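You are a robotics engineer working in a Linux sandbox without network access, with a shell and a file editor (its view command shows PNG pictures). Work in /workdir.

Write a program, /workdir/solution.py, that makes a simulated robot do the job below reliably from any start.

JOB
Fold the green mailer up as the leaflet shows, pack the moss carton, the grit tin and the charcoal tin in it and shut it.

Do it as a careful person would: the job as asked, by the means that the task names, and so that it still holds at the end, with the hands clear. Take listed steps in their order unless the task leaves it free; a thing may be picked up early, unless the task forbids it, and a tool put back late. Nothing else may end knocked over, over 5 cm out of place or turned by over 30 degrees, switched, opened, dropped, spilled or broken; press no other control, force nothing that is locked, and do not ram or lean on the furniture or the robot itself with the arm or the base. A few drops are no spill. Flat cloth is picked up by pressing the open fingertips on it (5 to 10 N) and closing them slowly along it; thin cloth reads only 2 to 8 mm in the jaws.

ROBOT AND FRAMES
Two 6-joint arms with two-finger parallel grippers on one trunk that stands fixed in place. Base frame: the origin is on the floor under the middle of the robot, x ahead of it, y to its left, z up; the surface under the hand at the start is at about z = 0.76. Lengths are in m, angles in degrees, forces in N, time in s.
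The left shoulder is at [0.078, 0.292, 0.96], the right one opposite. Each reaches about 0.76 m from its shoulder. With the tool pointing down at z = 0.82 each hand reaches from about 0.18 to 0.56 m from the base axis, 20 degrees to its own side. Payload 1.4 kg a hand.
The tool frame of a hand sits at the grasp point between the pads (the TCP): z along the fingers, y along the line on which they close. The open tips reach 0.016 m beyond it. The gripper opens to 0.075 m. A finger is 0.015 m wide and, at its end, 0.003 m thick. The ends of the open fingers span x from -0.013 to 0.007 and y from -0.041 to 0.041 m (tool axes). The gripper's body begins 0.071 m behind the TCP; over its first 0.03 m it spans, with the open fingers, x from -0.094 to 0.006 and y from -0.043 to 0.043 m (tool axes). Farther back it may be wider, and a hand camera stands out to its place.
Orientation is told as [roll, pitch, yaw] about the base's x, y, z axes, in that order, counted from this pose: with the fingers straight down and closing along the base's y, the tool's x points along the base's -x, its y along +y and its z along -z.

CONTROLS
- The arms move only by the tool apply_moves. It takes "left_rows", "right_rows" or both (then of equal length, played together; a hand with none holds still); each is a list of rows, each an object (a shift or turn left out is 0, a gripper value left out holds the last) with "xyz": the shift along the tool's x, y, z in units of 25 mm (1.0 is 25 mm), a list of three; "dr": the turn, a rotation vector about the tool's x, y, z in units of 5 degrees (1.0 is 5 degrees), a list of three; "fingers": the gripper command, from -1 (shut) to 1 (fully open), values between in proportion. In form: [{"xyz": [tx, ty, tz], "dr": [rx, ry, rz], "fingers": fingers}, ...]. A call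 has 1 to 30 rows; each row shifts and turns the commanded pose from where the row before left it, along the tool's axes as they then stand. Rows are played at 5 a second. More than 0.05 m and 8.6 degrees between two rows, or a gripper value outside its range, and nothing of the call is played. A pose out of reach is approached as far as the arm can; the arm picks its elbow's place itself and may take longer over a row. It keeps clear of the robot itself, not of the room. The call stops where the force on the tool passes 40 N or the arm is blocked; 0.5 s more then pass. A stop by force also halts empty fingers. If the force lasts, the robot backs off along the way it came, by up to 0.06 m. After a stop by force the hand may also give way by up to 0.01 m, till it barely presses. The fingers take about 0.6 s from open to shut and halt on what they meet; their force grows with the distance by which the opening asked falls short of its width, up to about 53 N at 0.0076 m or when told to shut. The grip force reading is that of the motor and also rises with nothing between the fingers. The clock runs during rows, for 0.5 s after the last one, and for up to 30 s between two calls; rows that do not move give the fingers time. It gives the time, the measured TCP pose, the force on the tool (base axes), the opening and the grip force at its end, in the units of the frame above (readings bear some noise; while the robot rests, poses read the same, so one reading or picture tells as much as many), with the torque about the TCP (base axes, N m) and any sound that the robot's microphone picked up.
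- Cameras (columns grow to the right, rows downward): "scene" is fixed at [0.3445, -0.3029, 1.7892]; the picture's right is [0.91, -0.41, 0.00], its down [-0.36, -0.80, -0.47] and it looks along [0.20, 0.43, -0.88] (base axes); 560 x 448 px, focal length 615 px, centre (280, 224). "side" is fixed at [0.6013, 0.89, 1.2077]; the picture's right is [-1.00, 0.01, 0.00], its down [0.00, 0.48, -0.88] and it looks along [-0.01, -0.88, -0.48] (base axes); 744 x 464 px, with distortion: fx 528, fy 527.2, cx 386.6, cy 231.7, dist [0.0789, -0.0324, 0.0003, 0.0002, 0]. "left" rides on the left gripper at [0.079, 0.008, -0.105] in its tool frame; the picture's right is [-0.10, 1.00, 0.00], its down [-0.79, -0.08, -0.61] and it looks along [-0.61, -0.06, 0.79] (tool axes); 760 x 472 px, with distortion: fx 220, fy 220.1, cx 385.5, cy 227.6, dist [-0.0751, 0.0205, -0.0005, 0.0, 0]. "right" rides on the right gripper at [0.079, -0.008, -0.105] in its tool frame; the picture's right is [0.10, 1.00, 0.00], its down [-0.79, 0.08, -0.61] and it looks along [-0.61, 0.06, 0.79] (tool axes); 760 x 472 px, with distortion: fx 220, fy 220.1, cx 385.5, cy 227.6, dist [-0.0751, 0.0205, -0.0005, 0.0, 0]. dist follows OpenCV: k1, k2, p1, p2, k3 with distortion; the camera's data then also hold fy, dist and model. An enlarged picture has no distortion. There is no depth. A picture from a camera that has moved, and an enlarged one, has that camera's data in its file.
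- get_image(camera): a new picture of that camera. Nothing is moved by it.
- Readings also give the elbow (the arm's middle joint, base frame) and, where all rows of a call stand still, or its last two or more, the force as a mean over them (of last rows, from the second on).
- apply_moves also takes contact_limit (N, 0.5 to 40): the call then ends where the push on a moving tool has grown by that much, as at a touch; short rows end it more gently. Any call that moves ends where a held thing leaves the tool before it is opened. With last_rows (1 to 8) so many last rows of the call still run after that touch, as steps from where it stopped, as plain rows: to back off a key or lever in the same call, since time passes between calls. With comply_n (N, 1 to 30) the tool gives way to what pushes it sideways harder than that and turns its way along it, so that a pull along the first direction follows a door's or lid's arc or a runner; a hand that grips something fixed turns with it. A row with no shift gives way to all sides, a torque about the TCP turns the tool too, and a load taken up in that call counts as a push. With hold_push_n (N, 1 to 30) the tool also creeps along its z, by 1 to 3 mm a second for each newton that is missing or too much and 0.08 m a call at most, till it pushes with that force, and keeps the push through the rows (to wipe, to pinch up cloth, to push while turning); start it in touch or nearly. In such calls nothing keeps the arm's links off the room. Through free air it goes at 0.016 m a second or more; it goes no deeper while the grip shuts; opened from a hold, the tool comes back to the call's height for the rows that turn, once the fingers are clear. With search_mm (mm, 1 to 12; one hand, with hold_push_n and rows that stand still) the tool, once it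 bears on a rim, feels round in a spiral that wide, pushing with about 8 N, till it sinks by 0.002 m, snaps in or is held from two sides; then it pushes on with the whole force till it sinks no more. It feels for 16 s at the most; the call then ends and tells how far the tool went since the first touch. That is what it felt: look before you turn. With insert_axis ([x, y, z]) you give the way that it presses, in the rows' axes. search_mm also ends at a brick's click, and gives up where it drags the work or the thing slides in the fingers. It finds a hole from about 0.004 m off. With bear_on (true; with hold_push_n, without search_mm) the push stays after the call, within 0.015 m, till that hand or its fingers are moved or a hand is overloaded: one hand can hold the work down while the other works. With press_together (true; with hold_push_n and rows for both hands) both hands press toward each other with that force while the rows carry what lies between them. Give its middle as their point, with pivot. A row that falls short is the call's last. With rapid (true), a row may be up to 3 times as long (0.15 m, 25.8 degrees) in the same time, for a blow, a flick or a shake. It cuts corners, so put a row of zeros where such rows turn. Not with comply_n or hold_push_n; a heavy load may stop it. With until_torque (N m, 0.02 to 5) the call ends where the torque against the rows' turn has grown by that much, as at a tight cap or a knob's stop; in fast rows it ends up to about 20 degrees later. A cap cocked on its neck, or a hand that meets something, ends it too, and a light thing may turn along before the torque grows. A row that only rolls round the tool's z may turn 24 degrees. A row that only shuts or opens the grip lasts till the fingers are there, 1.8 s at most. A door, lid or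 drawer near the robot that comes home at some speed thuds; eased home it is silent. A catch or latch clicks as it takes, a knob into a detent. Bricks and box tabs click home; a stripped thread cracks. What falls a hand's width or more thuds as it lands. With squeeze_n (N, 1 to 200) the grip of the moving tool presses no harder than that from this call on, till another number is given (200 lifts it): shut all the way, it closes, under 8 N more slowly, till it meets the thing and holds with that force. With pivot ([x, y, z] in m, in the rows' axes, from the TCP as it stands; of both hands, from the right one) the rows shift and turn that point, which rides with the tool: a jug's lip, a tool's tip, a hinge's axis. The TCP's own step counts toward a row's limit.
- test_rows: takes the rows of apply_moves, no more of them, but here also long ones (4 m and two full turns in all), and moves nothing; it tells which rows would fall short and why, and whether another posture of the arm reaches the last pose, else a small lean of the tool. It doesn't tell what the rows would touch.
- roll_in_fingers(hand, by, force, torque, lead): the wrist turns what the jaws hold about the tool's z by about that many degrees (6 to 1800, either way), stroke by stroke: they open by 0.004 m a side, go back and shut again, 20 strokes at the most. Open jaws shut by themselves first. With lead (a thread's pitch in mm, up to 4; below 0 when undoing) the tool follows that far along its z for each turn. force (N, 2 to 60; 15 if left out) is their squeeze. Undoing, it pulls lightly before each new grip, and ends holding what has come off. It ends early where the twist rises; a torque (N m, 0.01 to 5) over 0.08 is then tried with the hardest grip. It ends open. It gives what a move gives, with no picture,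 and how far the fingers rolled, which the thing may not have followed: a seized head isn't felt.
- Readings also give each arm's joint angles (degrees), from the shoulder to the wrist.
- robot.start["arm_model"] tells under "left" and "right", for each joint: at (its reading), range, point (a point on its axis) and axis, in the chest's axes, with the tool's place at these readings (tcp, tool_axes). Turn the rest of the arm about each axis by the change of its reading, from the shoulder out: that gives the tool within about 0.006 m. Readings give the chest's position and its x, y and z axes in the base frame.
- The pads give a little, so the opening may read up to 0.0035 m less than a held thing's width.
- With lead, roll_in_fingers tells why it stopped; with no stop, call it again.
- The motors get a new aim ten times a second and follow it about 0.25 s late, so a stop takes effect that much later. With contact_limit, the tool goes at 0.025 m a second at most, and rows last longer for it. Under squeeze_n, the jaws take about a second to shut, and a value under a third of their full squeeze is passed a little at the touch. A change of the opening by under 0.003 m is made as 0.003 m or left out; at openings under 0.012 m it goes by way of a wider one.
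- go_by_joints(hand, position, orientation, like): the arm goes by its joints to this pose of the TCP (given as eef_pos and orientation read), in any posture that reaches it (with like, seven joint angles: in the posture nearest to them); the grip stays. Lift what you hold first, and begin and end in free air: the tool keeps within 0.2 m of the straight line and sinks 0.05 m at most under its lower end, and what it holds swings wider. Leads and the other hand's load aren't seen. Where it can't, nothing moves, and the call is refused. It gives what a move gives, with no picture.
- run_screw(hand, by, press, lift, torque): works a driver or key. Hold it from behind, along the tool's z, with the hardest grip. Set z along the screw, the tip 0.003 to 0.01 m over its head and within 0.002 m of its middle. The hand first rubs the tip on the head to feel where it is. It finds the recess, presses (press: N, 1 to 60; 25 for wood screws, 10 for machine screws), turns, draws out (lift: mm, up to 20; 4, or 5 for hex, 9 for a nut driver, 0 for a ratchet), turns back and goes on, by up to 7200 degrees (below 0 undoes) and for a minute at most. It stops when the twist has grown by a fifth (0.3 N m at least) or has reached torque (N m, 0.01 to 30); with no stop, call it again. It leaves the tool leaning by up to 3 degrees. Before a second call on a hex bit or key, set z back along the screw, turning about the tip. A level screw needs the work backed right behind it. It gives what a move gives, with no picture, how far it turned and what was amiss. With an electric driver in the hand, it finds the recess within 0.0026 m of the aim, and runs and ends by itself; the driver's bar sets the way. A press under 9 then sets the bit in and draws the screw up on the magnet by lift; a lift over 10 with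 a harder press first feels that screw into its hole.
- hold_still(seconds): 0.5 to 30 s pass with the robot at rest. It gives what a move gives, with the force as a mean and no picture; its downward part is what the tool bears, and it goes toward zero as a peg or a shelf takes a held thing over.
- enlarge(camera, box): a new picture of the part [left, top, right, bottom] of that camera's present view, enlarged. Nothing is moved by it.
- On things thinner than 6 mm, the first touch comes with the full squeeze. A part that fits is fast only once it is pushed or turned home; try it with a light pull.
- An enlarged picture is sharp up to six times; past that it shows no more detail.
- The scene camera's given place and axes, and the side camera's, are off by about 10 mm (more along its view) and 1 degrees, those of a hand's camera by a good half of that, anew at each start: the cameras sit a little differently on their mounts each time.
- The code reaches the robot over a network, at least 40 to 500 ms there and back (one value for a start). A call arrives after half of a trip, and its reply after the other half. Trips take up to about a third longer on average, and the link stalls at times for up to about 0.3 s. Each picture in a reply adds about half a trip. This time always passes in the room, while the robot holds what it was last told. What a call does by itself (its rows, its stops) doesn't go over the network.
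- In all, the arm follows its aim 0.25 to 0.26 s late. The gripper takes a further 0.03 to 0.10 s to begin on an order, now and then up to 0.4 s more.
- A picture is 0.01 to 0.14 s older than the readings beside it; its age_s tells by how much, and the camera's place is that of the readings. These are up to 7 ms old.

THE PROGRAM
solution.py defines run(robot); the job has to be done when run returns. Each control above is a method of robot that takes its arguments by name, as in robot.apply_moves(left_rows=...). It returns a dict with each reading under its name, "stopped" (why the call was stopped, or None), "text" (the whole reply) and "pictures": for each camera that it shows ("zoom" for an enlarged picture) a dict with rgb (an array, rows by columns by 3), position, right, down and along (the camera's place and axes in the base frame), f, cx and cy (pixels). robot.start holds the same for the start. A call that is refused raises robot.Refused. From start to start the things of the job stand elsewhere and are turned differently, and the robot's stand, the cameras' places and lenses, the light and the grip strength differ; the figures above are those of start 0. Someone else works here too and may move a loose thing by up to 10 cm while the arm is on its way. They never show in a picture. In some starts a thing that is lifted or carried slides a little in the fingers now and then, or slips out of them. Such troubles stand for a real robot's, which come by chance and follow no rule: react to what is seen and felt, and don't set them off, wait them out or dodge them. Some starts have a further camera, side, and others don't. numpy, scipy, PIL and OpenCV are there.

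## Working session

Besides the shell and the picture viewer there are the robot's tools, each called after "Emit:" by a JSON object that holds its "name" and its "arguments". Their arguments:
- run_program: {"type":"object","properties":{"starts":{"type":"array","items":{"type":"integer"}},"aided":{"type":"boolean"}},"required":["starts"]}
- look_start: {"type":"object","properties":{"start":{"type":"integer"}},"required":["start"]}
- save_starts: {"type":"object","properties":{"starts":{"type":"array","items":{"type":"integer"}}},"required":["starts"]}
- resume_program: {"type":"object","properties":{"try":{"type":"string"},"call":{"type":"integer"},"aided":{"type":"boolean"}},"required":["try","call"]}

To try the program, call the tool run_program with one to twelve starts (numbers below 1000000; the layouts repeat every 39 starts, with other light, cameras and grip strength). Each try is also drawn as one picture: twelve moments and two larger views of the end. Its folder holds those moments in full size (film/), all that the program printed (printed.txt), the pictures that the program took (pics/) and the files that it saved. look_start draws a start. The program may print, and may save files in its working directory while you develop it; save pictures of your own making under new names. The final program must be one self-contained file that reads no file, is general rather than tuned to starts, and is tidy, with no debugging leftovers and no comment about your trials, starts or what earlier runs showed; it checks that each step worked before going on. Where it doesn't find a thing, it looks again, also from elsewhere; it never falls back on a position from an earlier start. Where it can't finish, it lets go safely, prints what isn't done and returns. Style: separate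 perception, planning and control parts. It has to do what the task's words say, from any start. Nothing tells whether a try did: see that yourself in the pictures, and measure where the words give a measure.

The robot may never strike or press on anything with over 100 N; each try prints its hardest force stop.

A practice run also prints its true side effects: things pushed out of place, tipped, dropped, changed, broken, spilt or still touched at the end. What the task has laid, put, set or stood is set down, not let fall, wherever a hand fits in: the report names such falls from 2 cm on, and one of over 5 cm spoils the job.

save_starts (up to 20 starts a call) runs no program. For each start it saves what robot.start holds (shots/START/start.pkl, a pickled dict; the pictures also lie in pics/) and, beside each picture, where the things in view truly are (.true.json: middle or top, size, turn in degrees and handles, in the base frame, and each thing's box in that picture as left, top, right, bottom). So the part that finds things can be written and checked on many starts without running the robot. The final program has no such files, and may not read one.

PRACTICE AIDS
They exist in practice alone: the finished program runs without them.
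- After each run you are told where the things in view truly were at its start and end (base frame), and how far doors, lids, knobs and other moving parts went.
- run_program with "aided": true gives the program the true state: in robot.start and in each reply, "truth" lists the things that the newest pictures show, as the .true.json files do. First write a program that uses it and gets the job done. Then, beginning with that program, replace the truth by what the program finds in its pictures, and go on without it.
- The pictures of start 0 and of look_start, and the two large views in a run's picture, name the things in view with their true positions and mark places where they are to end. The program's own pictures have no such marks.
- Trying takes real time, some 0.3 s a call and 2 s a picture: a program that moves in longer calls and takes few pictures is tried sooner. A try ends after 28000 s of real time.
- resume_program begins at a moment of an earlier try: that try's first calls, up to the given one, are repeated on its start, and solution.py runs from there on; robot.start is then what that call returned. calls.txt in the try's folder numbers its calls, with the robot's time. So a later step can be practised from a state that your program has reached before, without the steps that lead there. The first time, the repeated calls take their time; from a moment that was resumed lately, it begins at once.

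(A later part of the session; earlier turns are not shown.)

```bash
cd /workdir; rm -f exp.py; ls; wc -l src/*.py; cat src/d_ctl.py
```

```text
__pycache__
a.png
dev.py
ed.py
f1.txt
f2.txt
fake.py
fall
fall.txt
layouts.pkl
lg
lk.py
load.py
mk
mont.py
o1.txt
o2.txt
o3.txt
o4.txt
old
old2
ov.py
pics
pr
runs
shots
solution.py
src
src_059
start0
t1.py
t2.py
t4.py
t5.py
tg.py
v
   358 src/a_geo.py
   317 src/b_per.py
   189 src/b_per2.py
   124 src/b_per3.py
   738 src/c_plan.py
   186 src/d_ctl.py
   262 src/d_work.py
   468 src/e_job.py
  2642 total


# ======================================================================================
# Control
# ======================================================================================

class Bump(Trouble):
    """A move was stopped before its end."""


class Hands:
    """Moves the two hands through true poses with given pushes, and takes the pictures."""

    def __init__(self, robot):
        self.robot, self.reading = robot, robot.start
        self.arms = {hand: Arm(hand) for hand in SIDE}
        self.aim = {hand: self.read_pose(hand) for hand in SIDE}
        self.opening = {hand: self.reading[f'{hand}_opening'] for hand in SIDE}
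        self.push = {hand: np.zeros(3) for hand in SIDE}
        self.cameras = {}
        self.clicks = 0
        self.laden = False

    def read_pose(self, hand):
        roll, pitch, yaw = self.reading[f'{hand}_orientation']
        return frame(turn(Z, yaw) @ turn(Y, pitch) @ turn(X, roll) @ Arm.DOWN,
                     self.reading[f'{hand}_eef_pos'])

    def joints(self, hand):
        return self.arms[hand].true_joints(self.read_pose(hand), -self.push[hand])

    def pose(self, hand):
        return self.arms[hand].true_pose(self.read_pose(hand), -self.push[hand])

    def tip(self, hand, point=TIP):
        return carry(self.pose(hand), point)

    def force(self, hand, point=TIP):
        arm = self.arms[hand]
        return arm.exerted(arm.solve(self.aim[hand]), arm.solve(self.read_pose(hand)), point)

    def width(self, hand):
        return self.reading[f'{hand}_opening']

    def balls(self, hand):
        return self.arms[hand].balls(self.joints(hand), self.width(hand))

    def view(self, camera, box=None):
        """A new picture, with the camera's pose as far as it has been measured."""
        if box is None:
            picture = self.robot.get_image(camera=camera)['pictures'][camera]
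        else:
            picture = self.robot.enlarge(camera=camera, box=box)['pictures']['zoom']
        view = View(picture)
        if camera in self.cameras:
            view.pose = self.cameras[camera]
        elif camera in SIDE and self.arms[camera].mount is not None:
            view.pose = self.pose(camera) @ self.arms[camera].mount
            view.doubt = np.r_[[0.002] * 3, [0.5] * 3]
        view.blockers = tuple(np.concatenate(part) for part in zip(*map(self.balls, SIDE)))
        return view

    def send(self, **arguments):
        """Make one call of rows; returns why it was stopped, if it was."""
        try:
            self.reading = self.robot.apply_moves(**arguments)
        except self.robot.Refused as refusal:
            return f'refused: {refusal}'
        self.clicks += (self.reading.get('heard') or '').count('click')
        return self.reading['stopped'] or ''

    def play(self, steps, rest=2, **options):
        """Play each hand's list of (motors' aim, opening), one row for each, and let them rest."""
        rows = {}
        for hand, aims in steps.items():
            rows[hand] = []
            for aim, opening in aims:
                pose = self.arms[hand].forward(aim)
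                step = difference(self.aim[hand], pose)
                rows[hand].append({'xyz': (step[:3] / 0.025).tolist(), 'dr': (step[3:] / 5).tolist(),
                                   'fingers': float(np.clip(2 * opening / WIDE - 1, -1, 1))})
                self.aim[hand], self.opening[hand] = pose, opening
        count = max(map(len, rows.values())) + rest
        for first in range(0, count, 30):
            reason = self.send(**options, **{f'{hand}_rows': (part + [{}] * count)[first:min(first + 30, count)]
                                             for hand, part in rows.items()})
            if reason or 'approached as far as' in self.reading['text']:
                meant = {hand: [(self.arms[hand].solve(self.aim[hand]), self.opening[hand])] for hand in SIDE}
                self.find_aims(SIDE if reason else rows)
                if 'left the tool' in reason and not self.laden:
                    row = re.search(r'row (\d+)', reason)
                    done = first + (max(int(row.group(1)), 1) if row else 30)
                    return self.resume(meant | steps, done, rest, **options)
                for hand in SIDE if reason else rows:
                    self.push[hand] = np.zeros(3)
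                raise Bump(reason or 'a pose was out of reach')

    def find_aims(self, hands):
        """Work out where a stop has left the commanded poses."""
        loads = []
        for _ in range(3):
            self.reading = self.robot.hold_still(seconds=0.5)
            loads.append([[self.reading[f'{hand}_{name}'] for name in ('wrist_force', 'moment')] for hand in hands])
        for hand, load in zip(hands, np.mean(loads, 0)):
            self.aim[hand] = self.arms[hand].aim_behind(self.read_pose(hand), *load)

    def resume(self, steps, done, rest, **options):
        """Go on with steps that were cut short because card slid in the fingers."""
        left = {}
        for hand, aims in steps.items():
            (aim, opening), *later = aims[min(done, len(aims)) - 1:]
            start = self.arms[hand].solve(self.aim[hand])
            count = int(3 * self.rows_between(hand, start, aim)) + 1
            left[hand] = [(joints, opening) for joints in np.linspace(start, aim, count + 1)[1:]] + later
        self.play(left, rest, **options)

    def rows_between(self, hand, start, end):
        step = difference(*self.arms[hand].forward(np.array([start, end])))
        return max(norm(step[:3]) / 0.036, norm(step[3:]) / 7.5)

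    def travel(self, hand, path, opening, rest=1):
        """Follow closely spaced joint angles through free air."""
        arm = self.arms[hand]
        aims = np.vstack([arm.solve(self.aim[hand]), arm.motor_aim(arm.base @ arm.forward(path[1:]))])
        times = np.cumsum([0] + [self.rows_between(hand, a, b) + 1e-6 for a, b in zip(aims, aims[1:])])
        count = int(times[-1] + 3)
        speeds = np.minimum(1, 0.35 * np.minimum(np.arange(count) + 1, count - np.arange(count)))
        ticks = np.cumsum(speeds) / speeds.sum() * times[-1]
        self.push[hand] = np.zeros(3)
        self.play({hand: [(np.array([np.interp(t, times, column) for column in aims.T]), opening)
                          for t in ticks]}, rest)

    def follow(self, *strokes, rest=2, **options):
        """Run strokes of one hand or of both, waypoint by waypoint and in step."""
        steps = {stroke.hand: [] for stroke in strokes}
        last = {hand: (self.arms[hand].solve(self.aim[hand]), self.opening[hand]) for hand in steps}
        for index in range(len(strokes[0].ways)):
            goals, count = {}, 1
            for stroke in strokes:
                hand, way, arm = stroke.hand, stroke.ways[index], self.arms[stroke.hand]
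                aim = arm.motor_aim(stroke.poses[index], way.push, way.point)
                if np.isnan(aim).any():
                    raise NoWay('a pose is out of reach')
                goals[hand], self.push[hand] = (aim, way.opening), way.push
                travel = norm(carry(arm.forward(aim) - arm.forward(last[hand][0]), TIP))
                count = max(count, self.rows_between(hand, last[hand][0], aim), 5 * travel / way.speed - 0.2)
            for hand, goal in goals.items():
                steps[hand] += zip(*(np.linspace(a, b, int(np.ceil(count)) + 1)[1:]
                                     for a, b in zip(last[hand], goal)))
            last = goals
        self.play(steps, rest, **options)

    def run(self, stroke):
        """Follow a stroke; at waypoints that are checked, make up for what the tip falls short."""
        done, shift = 0, np.zeros(3)
        for index, way in enumerate(stroke.ways):
            for _ in range(way.checks):
                self.follow(stroke.part(min(done, index), index + 1).moved(frame(place=shift)))
                done = index + 1
                short = carry(stroke.poses[index], way.point) - self.tip(stroke.hand, way.point)
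                if norm(short) < 0.003 or norm(self.force(stroke.hand, way.point) - way.push) > 7:
                    break
                shift = limited(shift + limited(short, 0.012), 0.028)
            if way.dwell:
                self.reading = self.robot.hold_still(seconds=way.dwell)
            if way.checks > 1:
                shift = np.zeros(3)
        if done < len(stroke.ways):
            self.follow(stroke.part(done))

    def grip(self, hand, opening, rest=4, **options):
        self.play({hand: [(self.arms[hand].solve(self.aim[hand]), opening)]}, rest, **options)

    def ease(self, hand, pose):
        """Move slowly to a nearby pose with no push, or as far toward it as things allow."""
        with contextlib.suppress(Trouble):
            way = Way(carry(pose, TIP), None, self.opening[hand], speed=0.05)
            self.follow(Stroke(hand, [way], pose[:3, :3]), rest=1)

    def slacken(self, hand):
        """Take all load off a hand where it is, and loosen its grip."""
        if self.push[hand].any() or norm(self.force(hand)) > 6:
            self.ease(hand, self.pose(hand))
        width = self.width(hand)
        with contextlib.suppress(Trouble):
            self.grip(hand, min(width + 0.014, WIDE) if width > self.opening[hand] + 0.0008 else width, 2, squeeze_n=200)
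```

```bash
cd /workdir; cat src/d_work.py
```

```text
PARK = {'left': frame(Arm.DOWN, [0.30, 0.37, 1.02]), 'right': frame(Arm.DOWN, [0.30, -0.35, 1.02])}
LOOKOUTS = [(0.30, 0.35, 1.02), (0.40, 0.17, 1.02), (0.36, 0.47, 1.02), (0.30, 0.08, 1.04)]  # x, y to its own side, z
CREASE_RANGES = {'front': (0, 110), 'back': (0, 100), 'lid': (-10, 92), 'tuck': (0, 110)} | {
    f'{hand} {part}': span for hand in SIDE for part, span in (
        ('front ear', (-50, 100)), ('back ear', (-20, 100)), ('outer', (0, 90)), ('top', (0, 100)),
        ('inner', (0, 100)), ('wing', (0, 110)))}

Hold = collections.namedtuple('Hold', 'kind stroke way')


class Worker:
    """Keeps track of how things stand, and takes the hands to their work and away from it."""

    def __init__(self, robot):
        self.hands = Hands(robot)
        self.arms = self.hands.arms
        start = {name: View(picture) for name, picture in robot.start['pictures'].items()}
        self.seats = {hand: inverse(self.hands.read_pose(hand)) @ start[hand].pose for hand in SIDE}
        self.scene, self.views = start['scene'], []
        self.planner = Planner(self.arms, Room(*find_table(self.scene)))
        self.mailer = Mailer(on_table(5, 0, 0))
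        self.hold = None
        self.worked, self.latched = set(), set()

    @property
    def room(self):
        return self.planner.room

    # Looking

    def survey(self):
        """Find the blank, and measure the arms and cameras against it."""
        for hand in SIDE:
            self.park(hand)
        blank = self.find_blank()
        sightings, mounts = [], {}
        for hand in SIDE:
            views = []
            for pose in self.planner.survey_poses(hand, blank, self.seats[hand], self.hands.balls(OTHER[hand])):
                self.go(hand, pose, WIDE, rest=2)
                views.append(self.hands.view(hand))
                camera, information, fit = camera_from_blank(views[-1], blank, [0.02] * 3 + [3] * 3)
                if fit > 0.5:
                    sightings.append((hand, self.hands.read_pose(hand), camera, information))
            mounts[hand] = mount_from_fingers(views[:3], self.seats[hand])
            self.park(hand)
            before, self.scene = self.scene, self.hands.view('scene')
            if blank_shift(before, self.scene, blank) > 0.003:
                raise Moved('the blank has been moved')
            if sum(sighting[0] == hand for sighting in sightings) < 4:
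                raise Trouble(f'the {hand} camera does not see the blank')
        self.mailer = calibrate(self.arms, sightings, mounts, self.seats, blank)
        self.scene.pose = self.hands.cameras['scene'] = camera_from_blank(
            self.scene, self.mailer, [0.015] * 3 + [1.5] * 3, (14, 8, 5, 3, 2))[0]
        self.planner.room = Room(*find_table(self.scene))

    def find_blank(self):
        for _ in self.lookouts(SIDE):
            self.scene = self.hands.view('scene')
            blank, share = find_blank([self.scene])
            if share > 0.5:
                return blank
        raise Trouble('the flat mailer is not to be seen')

    def lookouts(self, hands):
        """Take hands to one place after another, from which they see and at which they hide other things."""
        for index, place in enumerate(LOOKOUTS):
            for hand in hands:
                if index == 0:
                    self.park(hand)
                elif index < 3 or hand == 'right':
                    self.go(hand, frame(Arm.DOWN, np.multiply(place, [1, SIDE[hand], 1])), rest=2)
            yield

    def close_up(self, place, half=110):
        """An enlarged picture from the scene camera."""
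        reach, size = np.array([half, 0.8 * half]), np.array(self.scene.rgb.shape[1::-1])
        middle = np.clip(self.scene.pixels(place), reach, size - reach).round()
        return self.hands.view('scene', np.r_[middle - reach, middle + reach].astype(int).tolist())

    def spreads(self):
        """By how much each crease that is still free may be off its expected angle."""
        fixed = [name for hand in self.latched for name in side_parts(hand)]
        spreads = {name: 4 if name in ('back', 'lid') else 6 if name in self.worked else 2.5
                   for name in self.mailer.angles if name not in fixed}
        return spreads | ({'front': 2, 'back': 2} if self.latched else {})

    def look(self, *changed):
        """Fit the mailer's state to new pictures; the named creases may be at any angle."""
        self.worked.update(changed)
        spreads = self.spreads()

        def sight(expected, names):
            return sight_mailer(self.views, expected, spreads, {
                name: span for name, span in CREASE_RANGES.items() if name in names and spreads.get(name, 0) > 2})

        self.views = [self.close_up(self.mailer.at(40, 0, 60)), *map(self.hands.view, SIDE)]
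        sighting = sight(self.mailer, changed)
        if sighting.agreement < 0.55:
            moved = self.mailer if self.hold else relocated(self.hands.view('scene'), self.mailer, 2, 60)
            self.views[0] = self.close_up(moved.at(40, 0, 60))
            sighting = max(sighting, sight(moved, self.worked), key=lambda result: result.agreement)
        if sighting.agreement < 0.35:
            raise Trouble('the mailer is not seen as it should be')
        self.mailer = sighting.mailer

    def find_goods(self):
        """Find the goods and their tray; goods that are known to be in the mailer may stay unseen."""
        room, views, found = self.room, [], {}
        for _ in self.lookouts(['right']):
            views += [self.hands.view('scene'), self.hands.view('right'), *self.views[:2]]
            for name, rough in find_goods(views, room, self.mailer).items():
                pose, sureness = locate_good(views, name, rough, room, self.mailer)
                if sureness > 0.3:
                    found[name] = pose
            unseen = [name for name in GOODS if name not in found and name not in room.contents]
            tray = find_tray(found)
            if not unseen and (tray is not None or room.tray is not None):
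                break
        for name, pose in found.items():
            room.note(name, pose, self.mailer)
        room.tray = room.tray if tray is None else tray
        if unseen:
            raise Trouble(f'the {unseen[0]} is not to be seen')

    # Choosing

    def options(self, hand, variants, choices, alone=False):
        """The strokes for variants of waypoints, best first; unless alone, clear of the other arm as it stands."""
        other = None if alone else self.hands.balls(OTHER[hand])
        strokes = [stroke for rank, ways in enumerate(variants)
                   for stroke in self.planner.strokes(hand, ways, (choices[0], choices[1] + 0.5 * rank), other)]
        return ranked(strokes)

    def finger_options(self, hand, build, pitches, rolls, alone=False):
        """The strokes that one finger leads, with the fingers one behind the other and either in front."""
        other = None if alone else self.hands.balls(OTHER[hand])
        return ranked([stroke for finger in (-1, 1) for ways in build(finger) for stroke in self.planner.strokes(
            hand, ways, postures(self.mailer.pose, pitches, rolls, either(90 * finger)), other)])

    # Moving

    def go(self, hand, pose, opening=None, rest=1, load=0.):
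        """Take a hand to a pose through free air."""
        opening = self.hands.opening[hand] if opening is None else opening
        start, goal = self.hands.joints(hand), self.arms[hand].joints_at(pose)
        other = self.hands.balls(OTHER[hand])
        if not sphere_gaps(*self.arms[hand].balls(goal, opening), *other) > Planner.APART / 2:
            raise NoWay(f'the {hand} hand cannot get there')
        for width in (opening, self.hands.opening[hand]):
            path = self.planner.path(hand, start, goal, width, self.mailer, other, load)
            if path is not None:
                return self.hands.travel(hand, path, width, rest)
        raise NoWay(f'the {hand} hand finds no free way')

    def parked(self, hand):
        return norm(self.hands.tip(hand) - carry(PARK[hand], TIP)) < 0.03

    def park(self, hand):
        if not self.parked(hand):
            self.go(hand, PARK[hand], rest=2)

    def approach(self, stroke):
        """Go to the start of a stroke, and make sure that a loose mailer is still where it was."""
        self.go(stroke.hand, stroke.poses[0], stroke.ways[0].opening)
        if self.hold is None:
            planned = self.mailer
            self.look()
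            if self.mailer.distance(planned.pose) > 0.009:
                raise Moved('the mailer has been moved')
            self.mailer = planned

    def perform(self, stroke, *changed):
        self.approach(stroke)
        self.worked.update(changed)
        self.hands.run(stroke)
        self.mailer = stroke.ways[-1].mailer
        self.look(*changed)

    # Holding

    def holds(self, kind, hand):
        return self.hold is not None and (self.hold.kind, self.hold.stroke.hand) == (kind, hand)

    def press_on(self, kind, stroke):
        self.approach(stroke)
        self.hands.follow(stroke.part(1, 4))
        self.hold = Hold(kind, stroke, stroke.ways[3])

    def grip(self, kind, stroke, moves=0):
        """Take hold of a wall, and make the stroke's first moves with it."""
        self.approach(stroke)
        self.hands.follow(stroke.part(0, 2))
        self.hands.grip(stroke.hand, 0)
        if not 0.0008 < self.hands.width(stroke.hand) < 0.0135:
            raise Trouble(f'the {stroke.hand} hand has not got hold of the wall')
        self.hands.run(stroke.part(2, 3 + moves))
        self.hold = Hold(kind, stroke, stroke.ways[2 + moves])
        self.mailer = self.hold.way.mailer

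    def tilt(self, move=np.eye(4)):
        """Move the gripped mailer away from where it stands, or back there."""
        self.hands.follow(self.hold.stroke.along(carried(self.hold.way, move).but(speed=0.04)))

    def bear_down(self, force=12):
        self.hands.follow(self.hold.stroke.along(self.hold.way.but(push=-force * Z, speed=0.04)))

    def turn_front(self, angle):
        """Turn the front wall in the hand that grips it."""
        way = self.hold.way
        move = hinge(way.mailer.at(-56.5, 0, 1.5), way.mailer.along(Y), angle - way.mailer.angles['front'])
        self.hold = self.hold._replace(way=carried(way, move).but(mailer=way.mailer.folded({'front': angle})))
        self.mailer = self.mailer.folded({'front': angle})
        self.tilt()

    def let_go(self):
        """Take the load off, open the fingers, and leave the way the hand came."""
        _, stroke, way = self.hold
        first, second = stroke.ways[:2]
        loose = Way(way.place, way.mailer, first.opening, facing=way.facing, swing=way.swing)
        if self.hands.push[stroke.hand].any():
            self.hands.follow(stroke.along(loose.but(opening=way.opening, speed=0.05)), rest=1)
        if loose.opening != way.opening:
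            self.hands.grip(stroke.hand, loose.opening, 3)
        self.hold = None
        back = way.swing @ first.swing.T @ (first.place - second.place)
        self.hands.follow(stroke.along(loose.but(place=way.place + back, facing=0 * Z)), rest=0)

    def release(self):
        """Take both hands away from the mailer, the one that holds it last, and look at it."""
        if self.hold is not None:
            self.park(OTHER[self.hold.stroke.hand])
            self.let_go()
        if not all(map(self.parked, SIDE)):
            self.withdraw()
            self.look()

    def withdraw(self):
        """Park both hands; a hand that finds no way first draws back a little."""
        for attempt, hand in itertools.product(range(5), SIDE):
            try:
                self.park(hand)
            except Trouble:
                if attempt:
                    pose = self.hands.pose(hand)
                    self.hands.ease(hand, frame(place=0.04 * unit(Z - pose[:3, 2])) @ pose)

    def recover(self):
        """After a mishap: let go of everything, take both hands away, and see how things stand."""
        self.hold = None
        for hand in SIDE:
            self.hands.slacken(hand)
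        with contextlib.suppress(Trouble):
            self.look(*self.worked)
        self.withdraw()
        for _ in self.lookouts(SIDE):
            with contextlib.suppress(Trouble):
                self.look(*self.worked)
                return self.withdraw()
        raise Trouble('the mailer is not to be seen')
```

```bash
cd /workdir; cat src/e_job.py
```

```text
# ======================================================================================
# The job
# ======================================================================================

Step = collections.namedtuple('Step', 'goal measure wanted needed action')


class Job(Worker):
    """The leaflet's steps, each with the measure that tells whether it has been done."""

    TRIES = 6

    def __init__(self, robot):
        super().__init__(robot)
        self.surveyed = self.goods_known = False
        self.station, self.variant, self.furthest = None, 0, 0

    def steps(self):
        do = functools.partial

        def fold(goal, name, wanted, needed, action):
            return Step(goal, lambda: self.mailer.angles[name], wanted, needed, action)

        def side(hand):
            return [fold(f'raise the {hand} side wall', f'{hand} outer', 25, 15, do(self.raise_side, hand)),
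                    Step(f'lock the {hand} inner wall', lambda: hand in self.latched, 1, 1, do(self.roll_over, hand))]

        return [
            Step('find the mailer and the goods', lambda: self.surveyed, 1, 1, self.take_stock),
            fold('raise the front wall', 'front', 62, 54, self.raise_front),
            Step('set the mailer where both hands reach it', self.at_station, 1, 1, self.set_out),
            fold('lift the lid', 'back', 15, 10, self.lift_back),
            fold('raise the back wall', 'back', 55, 40, self.swing_back),
            fold('stand the front wall upright', 'front', 81, 62, self.overbend),
            *(fold(f'turn the {name} in', name, 64, 45, do(self.turn_ear, name))
              for name in (f'{hand} {end} ear' for hand in SIDE for end in ('front', 'back'))),
            *side('right'), *side('left'),
            Step('find the goods', lambda: self.goods_known, 1, 1, self.check_goods),
            *(Step(f'pack the {name}', do(self.stowed, name), 2, 1, do(self.pack, name)) for name in GOODS),
            fold('bend the tuck flap', 'tuck', 40, 25, self.bend_tuck),
            *(fold(f'bend the {hand} wing', f'{hand} wing', 79, 68, do(self.curl_wing, hand)) for hand in ('right', 'left')),
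            fold('shut the lid', 'lid', 87, 84, self.shut)]

    def work(self):
        """Always do the first step that is not done; one that is nearly done is tried twice at most."""
        steps, tries = self.steps(), collections.Counter()
        while True:
            due = [index for index, step in enumerate(steps) if step.measure() < (
                step.wanted if index >= self.furthest and tries[index] < 2 else step.needed)]
            if not due:
                return
            index, self.furthest = due[0], max(self.furthest, due[0])
            if tries[index] >= self.TRIES:
                raise Trouble(f'could not {steps[index].goal}')
            tries[index] += self.attempt(steps[index])

    def attempt(self, step):
        """Do a step, and tidy up if it goes wrong. Returns for how much of a try that counts."""
        try:
            step.action()
            return 1
        except Trouble as trouble:
            print(f'While trying to {step.goal}: {trouble}.')
            if isinstance(trouble, NoWay) and self.station is not None:
                self.station, self.variant = None, self.variant + 1
            self.goods_known &= len(self.room.contents) == len(GOODS) and 'pack' not in step.goal
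            with contextlib.suppress(Trouble):
                self.recover() if self.surveyed else self.withdraw()
            return 0.4 if isinstance(trouble, Moved) else 1

    def undone(self):
        return [step.goal for step in self.steps() if step.measure() < step.needed]

    # The blank

    def take_stock(self):
        if not self.hands.cameras:
            self.survey()
        self.look()
        self.find_goods()
        self.surveyed = True

    def lay_out(self):
        """Slide the blank to where a finger gets at its front edge."""
        shift = self.room.prying_place(self.mailer)
        goal = self.mailer.pose[:3, 3] + shift
        for _ in range(3):
            if norm(shift) < 0.012:
                break
            self.perform(first_of(lambda hand: self.options(hand, [drag_ways(self.mailer, shift)], ANY_POSTURE), SIDE)[0])
            shift = goal - self.mailer.pose[:3, 3]
        self.release()

    def floor_holds(self, hand, later, spots, force):
        variants = [press_ways(self.mailer, (u, SIDE[hand] * v), force, later) for u, v in spots]
        return self.options(hand, variants, ANY_POSTURE, alone=True)

    def edge_options(self, hand, build, pitches, alone=False):
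        return self.finger_options(hand, lambda finger: [build(self.mailer, SIDE[hand] * v, finger) for v in (28, 50)],
                                   pitches, around(0, 20, 5), alone)

    def lever(self, hands):
        """Bend the flat front wall up so far that a finger gets under it."""
        stroke = first_of(lambda hand: self.edge_options(hand, lever_ways, either(2.5)), hands)[0]
        self.approach(stroke)
        self.hands.follow(stroke.part(0, 4))
        self.hands.grip(stroke.hand, 0, 6, squeeze_n=7)
        self.hands.follow(stroke.part(4, 5))
        self.hands.grip(stroke.hand, 0, 3, squeeze_n=12)
        self.hands.follow(stroke.part(5, 10), rest=4)
        self.hands.follow(stroke.part(10), squeeze_n=200)
        self.mailer = stroke.ways[-1].mailer
        self.look('front')

    def wedge_team(self, force, hand):
        works = self.edge_options(hand, wedge_ways, around(22, 3, 3), alone=True)
        spots = itertools.product((12, 24), (0, 20, 45))
        return self.planner.team(self.floor_holds(OTHER[hand], [self.mailer.folded({'front': 135})], spots, force), works)

    def raise_front(self):
        self.release()
        if self.mailer.angles['front'] < 15:
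            self.lay_out()
        hands = ['left', 'right'][::1 if yaw_of(self.mailer.pose) < 25 else -1]
        for _ in range(2):
            if self.mailer.angles['front'] < 5:
                self.lever(hands)
        self.release()
        hold, work = first_of(lambda choice: self.wedge_team(*choice), itertools.product((22, 17, 13), hands))
        self.press_on('floor', hold)
        self.look()
        self.perform(work.moved(self.mailer.pose @ inverse(work.ways[0].mailer.pose)), 'front')

    def wall_grips(self, hand, angles=(), moves=(), spots=(30, 55), slant=25):
        """Strokes that grip the front wall, turn it to angles, and make moves with the mailer."""
        variants = [front_grip_ways(self.mailer, SIDE[hand] * v, angles) for v in spots]
        return self.options(hand, [carrying(ways, moves) for ways in variants],
                            postures(self.mailer.pose, either(0), around(-SIDE[hand] * slant, 30, 5), either(-90, 90)))

    def at_station(self):
        return self.station is not None and (self.hold is not None or self.mailer.distance(self.station) < 0.06)

    def set_out(self):
        """Take the mailer by its front wall and slide it to a good place."""
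        self.release()
        station = self.room.work_place(self.mailer, 0 if self.latched else 12, self.variant)
        for _ in range(2):
            if self.mailer.distance(station) > 0.015:
                moves = slide(self.mailer.pose, station)
                self.grip('carry', first_of(lambda hand: self.wall_grips(hand, moves=moves), ('right', 'left'))[0], len(moves))
                self.let_go()
                self.look()
        self.station = station

    # Back wall, front wall and ears

    def lid_postures(self):
        return postures(self.mailer.pose, around(15, 30), around(-54, 12, 4), around(0, 30))

    def lift_back(self):
        """Tip the blank so that the left hand gets astride the lid, then lift the lid against a held floor."""
        self.release()
        flat, roll = self.mailer, rolled(self.mailer, 'left', 11, 130)
        slip = [lid_way(flat, 0, out=out).but(mailer=flat.moved(roll @ flat.pose)) for out in (42, -4)]
        works = self.options('left', [slip + lift_ways(flat)], self.lid_postures(), alone=True)
        spots = ((20, 20), (20, 45), (-10, 20), (20, 65), (-10, 65), (-25, 65))
        press, work = self.planner.team(self.floor_holds('right', [flat.folded({'back': 84})], spots, 15), works)
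        self.grip('front', self.planner.team(self.wall_grips('right', moves=[roll]), [work.part(0, 2)])[0])
        self.approach(work)
        self.tilt(roll)
        self.hands.follow(work.part(0, 2))
        self.tilt()
        self.let_go()
        self.mailer = flat
        self.go('right', press.poses[0], 0)
        self.hands.follow(press.part(1, 4))
        self.hold = Hold('floor', press, press.ways[3])
        self.look()
        self.worked.update(['back', 'lid'])
        self.hands.run(work.along(*lift_ways(flat.moved(self.mailer.pose))))
        self.mailer = self.mailer.folded({'back': 30})
        self.let_go()
        self.look('back')

    def side_holds(self):
        """Strokes that press the right side wall on the table, clear of the front and back walls as they swing."""
        later = [self.mailer.folded({name: angle}) for name, angle in (
            ('back', 100), ('back', 135), ('front', 110), ('front', 140), ('front', 165))]
        variants = [press_ways(self.mailer, (u, -v), 16, later) for u in (-15, 5) for v in (150, 180)]
        return self.options('right', variants, postures(
            self.mailer.pose, around(10, 30, 15), around(30, 20), around(0, 90, 30)), alone=True)

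    def hold_side(self):
        if not self.holds('side', 'right'):
            if self.hold is not None:
                self.release()
            self.press_on('side', self.side_holds()[0])
            self.look()

    def swing_back(self):
        self.hold_side()
        work = first_of(lambda peak: self.options('left', [swing_ways(self.mailer, peak)], self.lid_postures()), (134, 128, 122))[0]
        self.perform(work, 'back')

    def overbend(self):
        self.hold_side()
        variants = [fold_ways(self.mailer, 'front', (-110, v), 162, sag=0.012, dwell=12) for v in (25, -25)]
        self.perform(self.options('left', variants, ANY_POSTURE)[0], 'front', 'left front ear', 'right front ear')

    def hold_upright(self, hand):
        """Grip the front wall, hold it upright and press the mailer on the table by it."""
        if not self.holds('upright', hand):
            self.release()
            moves = [rolled(self.mailer, 'right', 13, 110)] if hand == 'left' else []
            self.grip('upright', self.wall_grips(hand, (90,), moves, (45, 30), 32)[0], 1)
            self.bear_down()
            self.look()

    def turn_ear(self, name):
        hand = name.split()[0]
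        self.hold_upright(OTHER[hand])
        choices = postures(self.mailer.pose, around(15, 18, 6), around(-SIDE[hand] * 32, 18, 6), around(SIDE[hand] * 65, 48, 12))
        self.perform(self.options(hand, [ear_ways(self.mailer, name)], choices)[0], name, *['back'] * ('back' in name))

    # Side walls

    def hold_right_wall(self):
        """Grip the finished right wall, and slide the mailer by it to where the left hand has room."""
        if not self.holds('wall', 'right'):
            self.release()
            station = self.room.work_place(self.mailer, 0, self.variant)
            moves = slide(self.mailer.pose, station)
            moves.append(moves[-1] @ rolled(self.mailer, 'left', 13, 95))
            variants = [side_grip_ways(self.mailer, 'right', u) for u in (0, -10, 10, 20)]
            grips = self.options('right', [carrying(ways, moves) for ways in variants],
                                 postures(self.mailer.pose, around(45, 15, 5), either(0), either(0)))
            self.grip('wall', grips[0], len(moves) - 1)
            self.station = station
            self.look()

    def raise_side(self, hand):
        """Tip the mailer so that a hand gets under its side, and swing the outer wall up."""
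        if hand == 'right':
            self.hold_upright('left')
            self.turn_front(87)
        else:
            self.hold_right_wall()
        roll = rolled(self.mailer, hand, 13, 110 if hand == 'right' else 95)
        lifted = self.mailer.moved(roll @ self.mailer.pose)
        work = self.options(hand, [heave_ways(self.mailer, lifted, hand, u) for u in (0, -10, 10)], postures(
            self.mailer.pose, around(10, 30), around(-SIDE[hand] * 50, 10, 5), around(0, 30, 15)))[0]
        self.approach(work)
        self.tilt(roll)
        self.hands.follow(work.part(0, 2))
        self.tilt()
        self.bear_down()
        self.worked.update(side_parts(hand))
        self.hands.follow(work.part(2))
        self.mailer = self.mailer.folded({f'{hand} outer': 40})
        if hand == 'right':
            self.turn_front(90)
            self.bear_down()
        self.look(f'{hand} outer')

    def hold_back_ear(self):
        """Stand the back wall upright by its left ear, so that the right inner wall passes the ears."""
        choices = postures(self.mailer.pose, around(40, 15, 5), either(0), either(0))
        self.grip('ear', self.options('left', [ear_grip_ways(self.mailer, 'left')], choices)[0], 2)
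        self.bear_down(8)

    def roll_over(self, hand):
        if hand == 'right':
            self.hold_upright('left')
        else:
            self.hold_right_wall()
            self.bear_down()
        ears = {f'{hand} {end} ear': 90 for end in ('front', 'back')}
        work = self.options(hand, [roll_over_ways(self.mailer.folded(ears), hand)],
                            postures(self.mailer.pose, either(44), either(0), either(0)))[0]
        self.approach(work)
        self.hands.follow(work.part(0, 8))
        self.mailer = self.mailer.folded(ears | {f'{hand} outer': 88, f'{hand} top': 65, f'{hand} inner': 35})
        if hand == 'right':
            self.let_go()
            self.look()
            self.hold_back_ear()
        self.look()
        work = work.along(*roll_over_ways(self.mailer, hand))
        self.hands.follow(work.part(8, -1))
        clicks = self.latch(work.part(-1))
        self.hands.follow(work.along(above(work.ways[-1], 0.07, opening=0.03, speed=0.08)))
        if clicks:
            self.latched.add(hand)
            self.mailer = self.mailer.folded(dict.fromkeys(side_parts(hand), 90) | {'front': 89, 'back': 90})
            self.release()
        else:
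            raise Trouble('the tabs have not clicked into their slots')

    def latch(self, pinch):
        """Pinch a rolled wall and press on it with the palm till both tabs click. Returns the clicks heard."""
        hands, hand, way, before = self.hands, pinch.hand, pinch.ways[0], self.hands.clicks
        hands.follow(pinch, rest=4)
        if hands.width(hand) > 0.0115:
            deep = above(way, -0.007, swing=turn(self.mailer.along(Y), 14))
            hands.follow(pinch.along(way.but(opening=0.04), deep.but(opening=0.04), deep), rest=4)
        low = way.but(place=carry(pinch.poses[0], PALM) + 0.001 * Z, point=PALM, opening=0.0125, speed=0.06)
        hands.grip(hand, low.opening, 2)
        hands.follow(pinch.along(low.but(speed=GENTLE)), rest=0)
        for force in (18, 23, 12, 20, 15, 23):
            hands.follow(pinch.along(low.but(push=-force * Z)))
            if hands.clicks < before + 2:
                hands.grip(hand, 0.006, 4)
                hands.grip(hand, low.opening, 2)
            hands.follow(pinch.along(low.but(push=-25 * Z)))
            if hands.clicks >= before + 2:
                break
            hands.follow(pinch.along(low.but(speed=0.08)))
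        hands.follow(pinch.along(low.but(speed=0.12, opening=0.016), way.but(opening=0.03)))
        return hands.clicks - before

    # Packing

    def check_goods(self):
        self.release()
        self.find_goods()
        self.goods_known = True

    def stowed(self, name):
        """2 if a good is in its berth, 1 if it is elsewhere in the mailer, else 0."""
        return 1 + in_berth(name, self.room.contents[name]) if name in self.room.contents else 0

    def grasps(self, hand, variants):
        """The best stroke for each tilt of the tool against a good."""
        other = self.hands.balls(OTHER[hand])
        strokes = ranked([stroke for ways in variants for stroke in self.planner.strokes(hand, ways, GRASPS, other)])
        return {stroke.rotation.tobytes(): stroke for stroke in strokes[::-1]}

    def picks(self, hand, name, pose, build=pick_ways):
        return self.grasps(hand, [build(self.mailer, name, pose @ frame(turn(Z, spin)))
                                  for spin in range(0, 360, 20 if name in ROUND else 180)])

    def plan_packing(self, hand, name):
        """Strokes that pick a good up and stow it, or else set it down where it can be picked up so."""
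        headings = -SIDE[hand] * np.arange(25, 56, 5) if name in ROUND else [0]
        stows = self.grasps(hand, [stow_ways(self.mailer, name, heading) for heading in headings])
        picks = first_of(lambda roll: self.picks(hand, name, self.room.poses(self.mailer)[name],
                                                 functools.partial(pick_ways, roll=roll)), (0, 7, -7, 14, -14))
        with contextlib.suppress(NoWay):
            return *matching(picks, stows), True
        for spot in itertools.islice(self.room.free_spots(name, self.mailer), 40):
            with contextlib.suppress(NoWay):
                matching(self.picks(hand, name, spot), stows)
                return *matching(picks, self.picks(hand, name, spot, set_down_ways)), False
        raise NoWay(f'the {name} is out of reach')

    def pack(self, name):
        self.release()
        pick, put, stowing = first_of(lambda hand: self.plan_packing(hand, name), ('right', 'left'))
        pick = self.pick_up(name, pick)
        try:
            self.hands.follow(pick.part(2).but(opening=0))
            self.put_down(name, put, stowing)
        except Trouble:
            if self.hands.laden and self.hands.width(pick.hand) > 0.03:
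                self.put_down(name, pick.along(*put_ways(*[pick.ways[1].but(opening=GOODS[name][1])] * 2, 0.05)), False)
            raise
        finally:
            self.hands.laden = False
        self.check_goods()

    def pick_up(self, name, pick):
        """Look at a good from just above it and grip it. Returns the stroke as it was corrected."""
        hand, planned = pick.hand, self.room.poses(self.mailer)[name]
        self.go(hand, pick.poses[0], pick.ways[0].opening, rest=2)
        pose, sureness = locate_good([self.hands.view(hand)], name, planned, self.room, self.mailer)
        shift = (pose - planned)[:3, 3]
        if sureness < 0.15 or norm(shift) > 0.016 or abs(wrap(yaw_of(pose) - yaw_of(planned), 180)) > 15:
            raise Moved(f'the {name} has been moved')
        pick = pick.moved(frame(place=shift))
        self.hands.follow(pick.part(0, 2))
        self.hands.grip(hand, 0, 7, squeeze_n=20)
        if abs(self.hands.width(hand) - GOODS[name][1]) > 0.008:
            raise Trouble(f'the fingers have missed the {name}')
        self.hands.laden = True
        self.room.note(name, None, self.mailer)
        return pick

    def put_down(self, name, put, stowing):
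        hand = put.hand
        for _ in range(3):
            self.go(hand, put.poses[0], 0, load=0.03)
            planned = self.mailer.pose
            if stowing:
                self.look()
                put = put.moved(self.mailer.pose @ inverse(planned))
            if self.mailer.distance(planned) < 0.009:
                break
        if self.hands.width(hand) < 0.03:
            raise Trouble(f'the {name} has slipped out of the fingers')
        self.hands.follow(put.part(0, 3).but(opening=0))
        self.hands.follow(put.part(3, 5).but(opening=0))
        self.hands.laden = False
        self.hands.grip(hand, put.ways[5].opening, 3, squeeze_n=200)
        self.room.note(name, frame(put.ways[4].swing, put.ways[4].place - GRASP_HEIGHT), self.mailer)
        self.hands.follow(put.part(6))

    # Closing

    def hold_rim(self, hand):
        """Grip the finished front wall and press the mailer on the table by it."""
        if not self.holds('rim', hand):
            self.release()
            self.grip('rim', self.wall_grips(hand, spots=(20, 10, 30), slant=35)[0])
            self.bear_down()
            self.look()

    def bend_tuck(self):
        self.hold_rim('left')
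        variants = [twist_ways(self.mailer, v, give, peak) for give, peak in ((18, 110), (22, 108), (22, 102)) for v in (-40, -10)]
        work = self.options('right', variants, postures(self.mailer.pose, either(0), around(30, 30, 5), either(-90, 90)))[0]
        self.approach(work)
        self.hands.follow(work.part(0, 2))
        self.hands.grip('right', 0)
        if self.hands.width('right') < 0.0008:
            raise Trouble('the fingers have missed the tuck flap')
        self.worked.update(['tuck', 'lid'])
        self.hands.follow(work.part(2, 9), rest=6)
        self.hands.follow(work.part(9, 11))
        self.hands.grip('right', work.ways[-1].opening, 3)
        self.hands.follow(work.part(12))
        self.mailer = work.ways[-1].mailer
        self.look('lid', 'tuck')

    def curl_wing(self, hand):
        self.hold_rim(OTHER[hand])
        work = self.finger_options(hand, lambda finger: [curl_ways(self.mailer, hand, finger, 160)],
                                   around(0, 10), around(-SIDE[hand] * 68, 16, 4))[0]
        self.approach(work)
        self.worked.add(f'{hand} wing')
        self.hands.follow(work.part(0, 6))
        self.hands.follow(work.part(6, 10), rest=8)
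        self.hands.follow(work.part(10))
        self.mailer = work.ways[-1].mailer
        self.look(f'{hand} wing')

    def shut(self):
        self.release()
        work = first_of(lambda hand: self.finger_options(
            hand, lambda finger: [shut_ways(self.mailer, finger, SIDE[hand] * v) for v in (10, 35)],
            either(0), around(-SIDE[hand] * 20, 20, 5)), ('right', 'left'))[0]
        self.approach(work)
        for index in range(len(work.ways)):
            self.hands.follow(work.part(index, index + 1), rest=1 if index < len(work.ways) - 3 else 3)
        self.mailer = work.ways[-1].mailer
        self.withdraw()
        self.look('lid', 'tuck')


def run(robot):
    job = Job(robot)
    try:
        job.work()
    except Trouble as trouble:
        print(f'Giving up: {trouble}. Not done: {"; ".join(job.undone())}.')
    with contextlib.suppress(Trouble):
        job.release()
```

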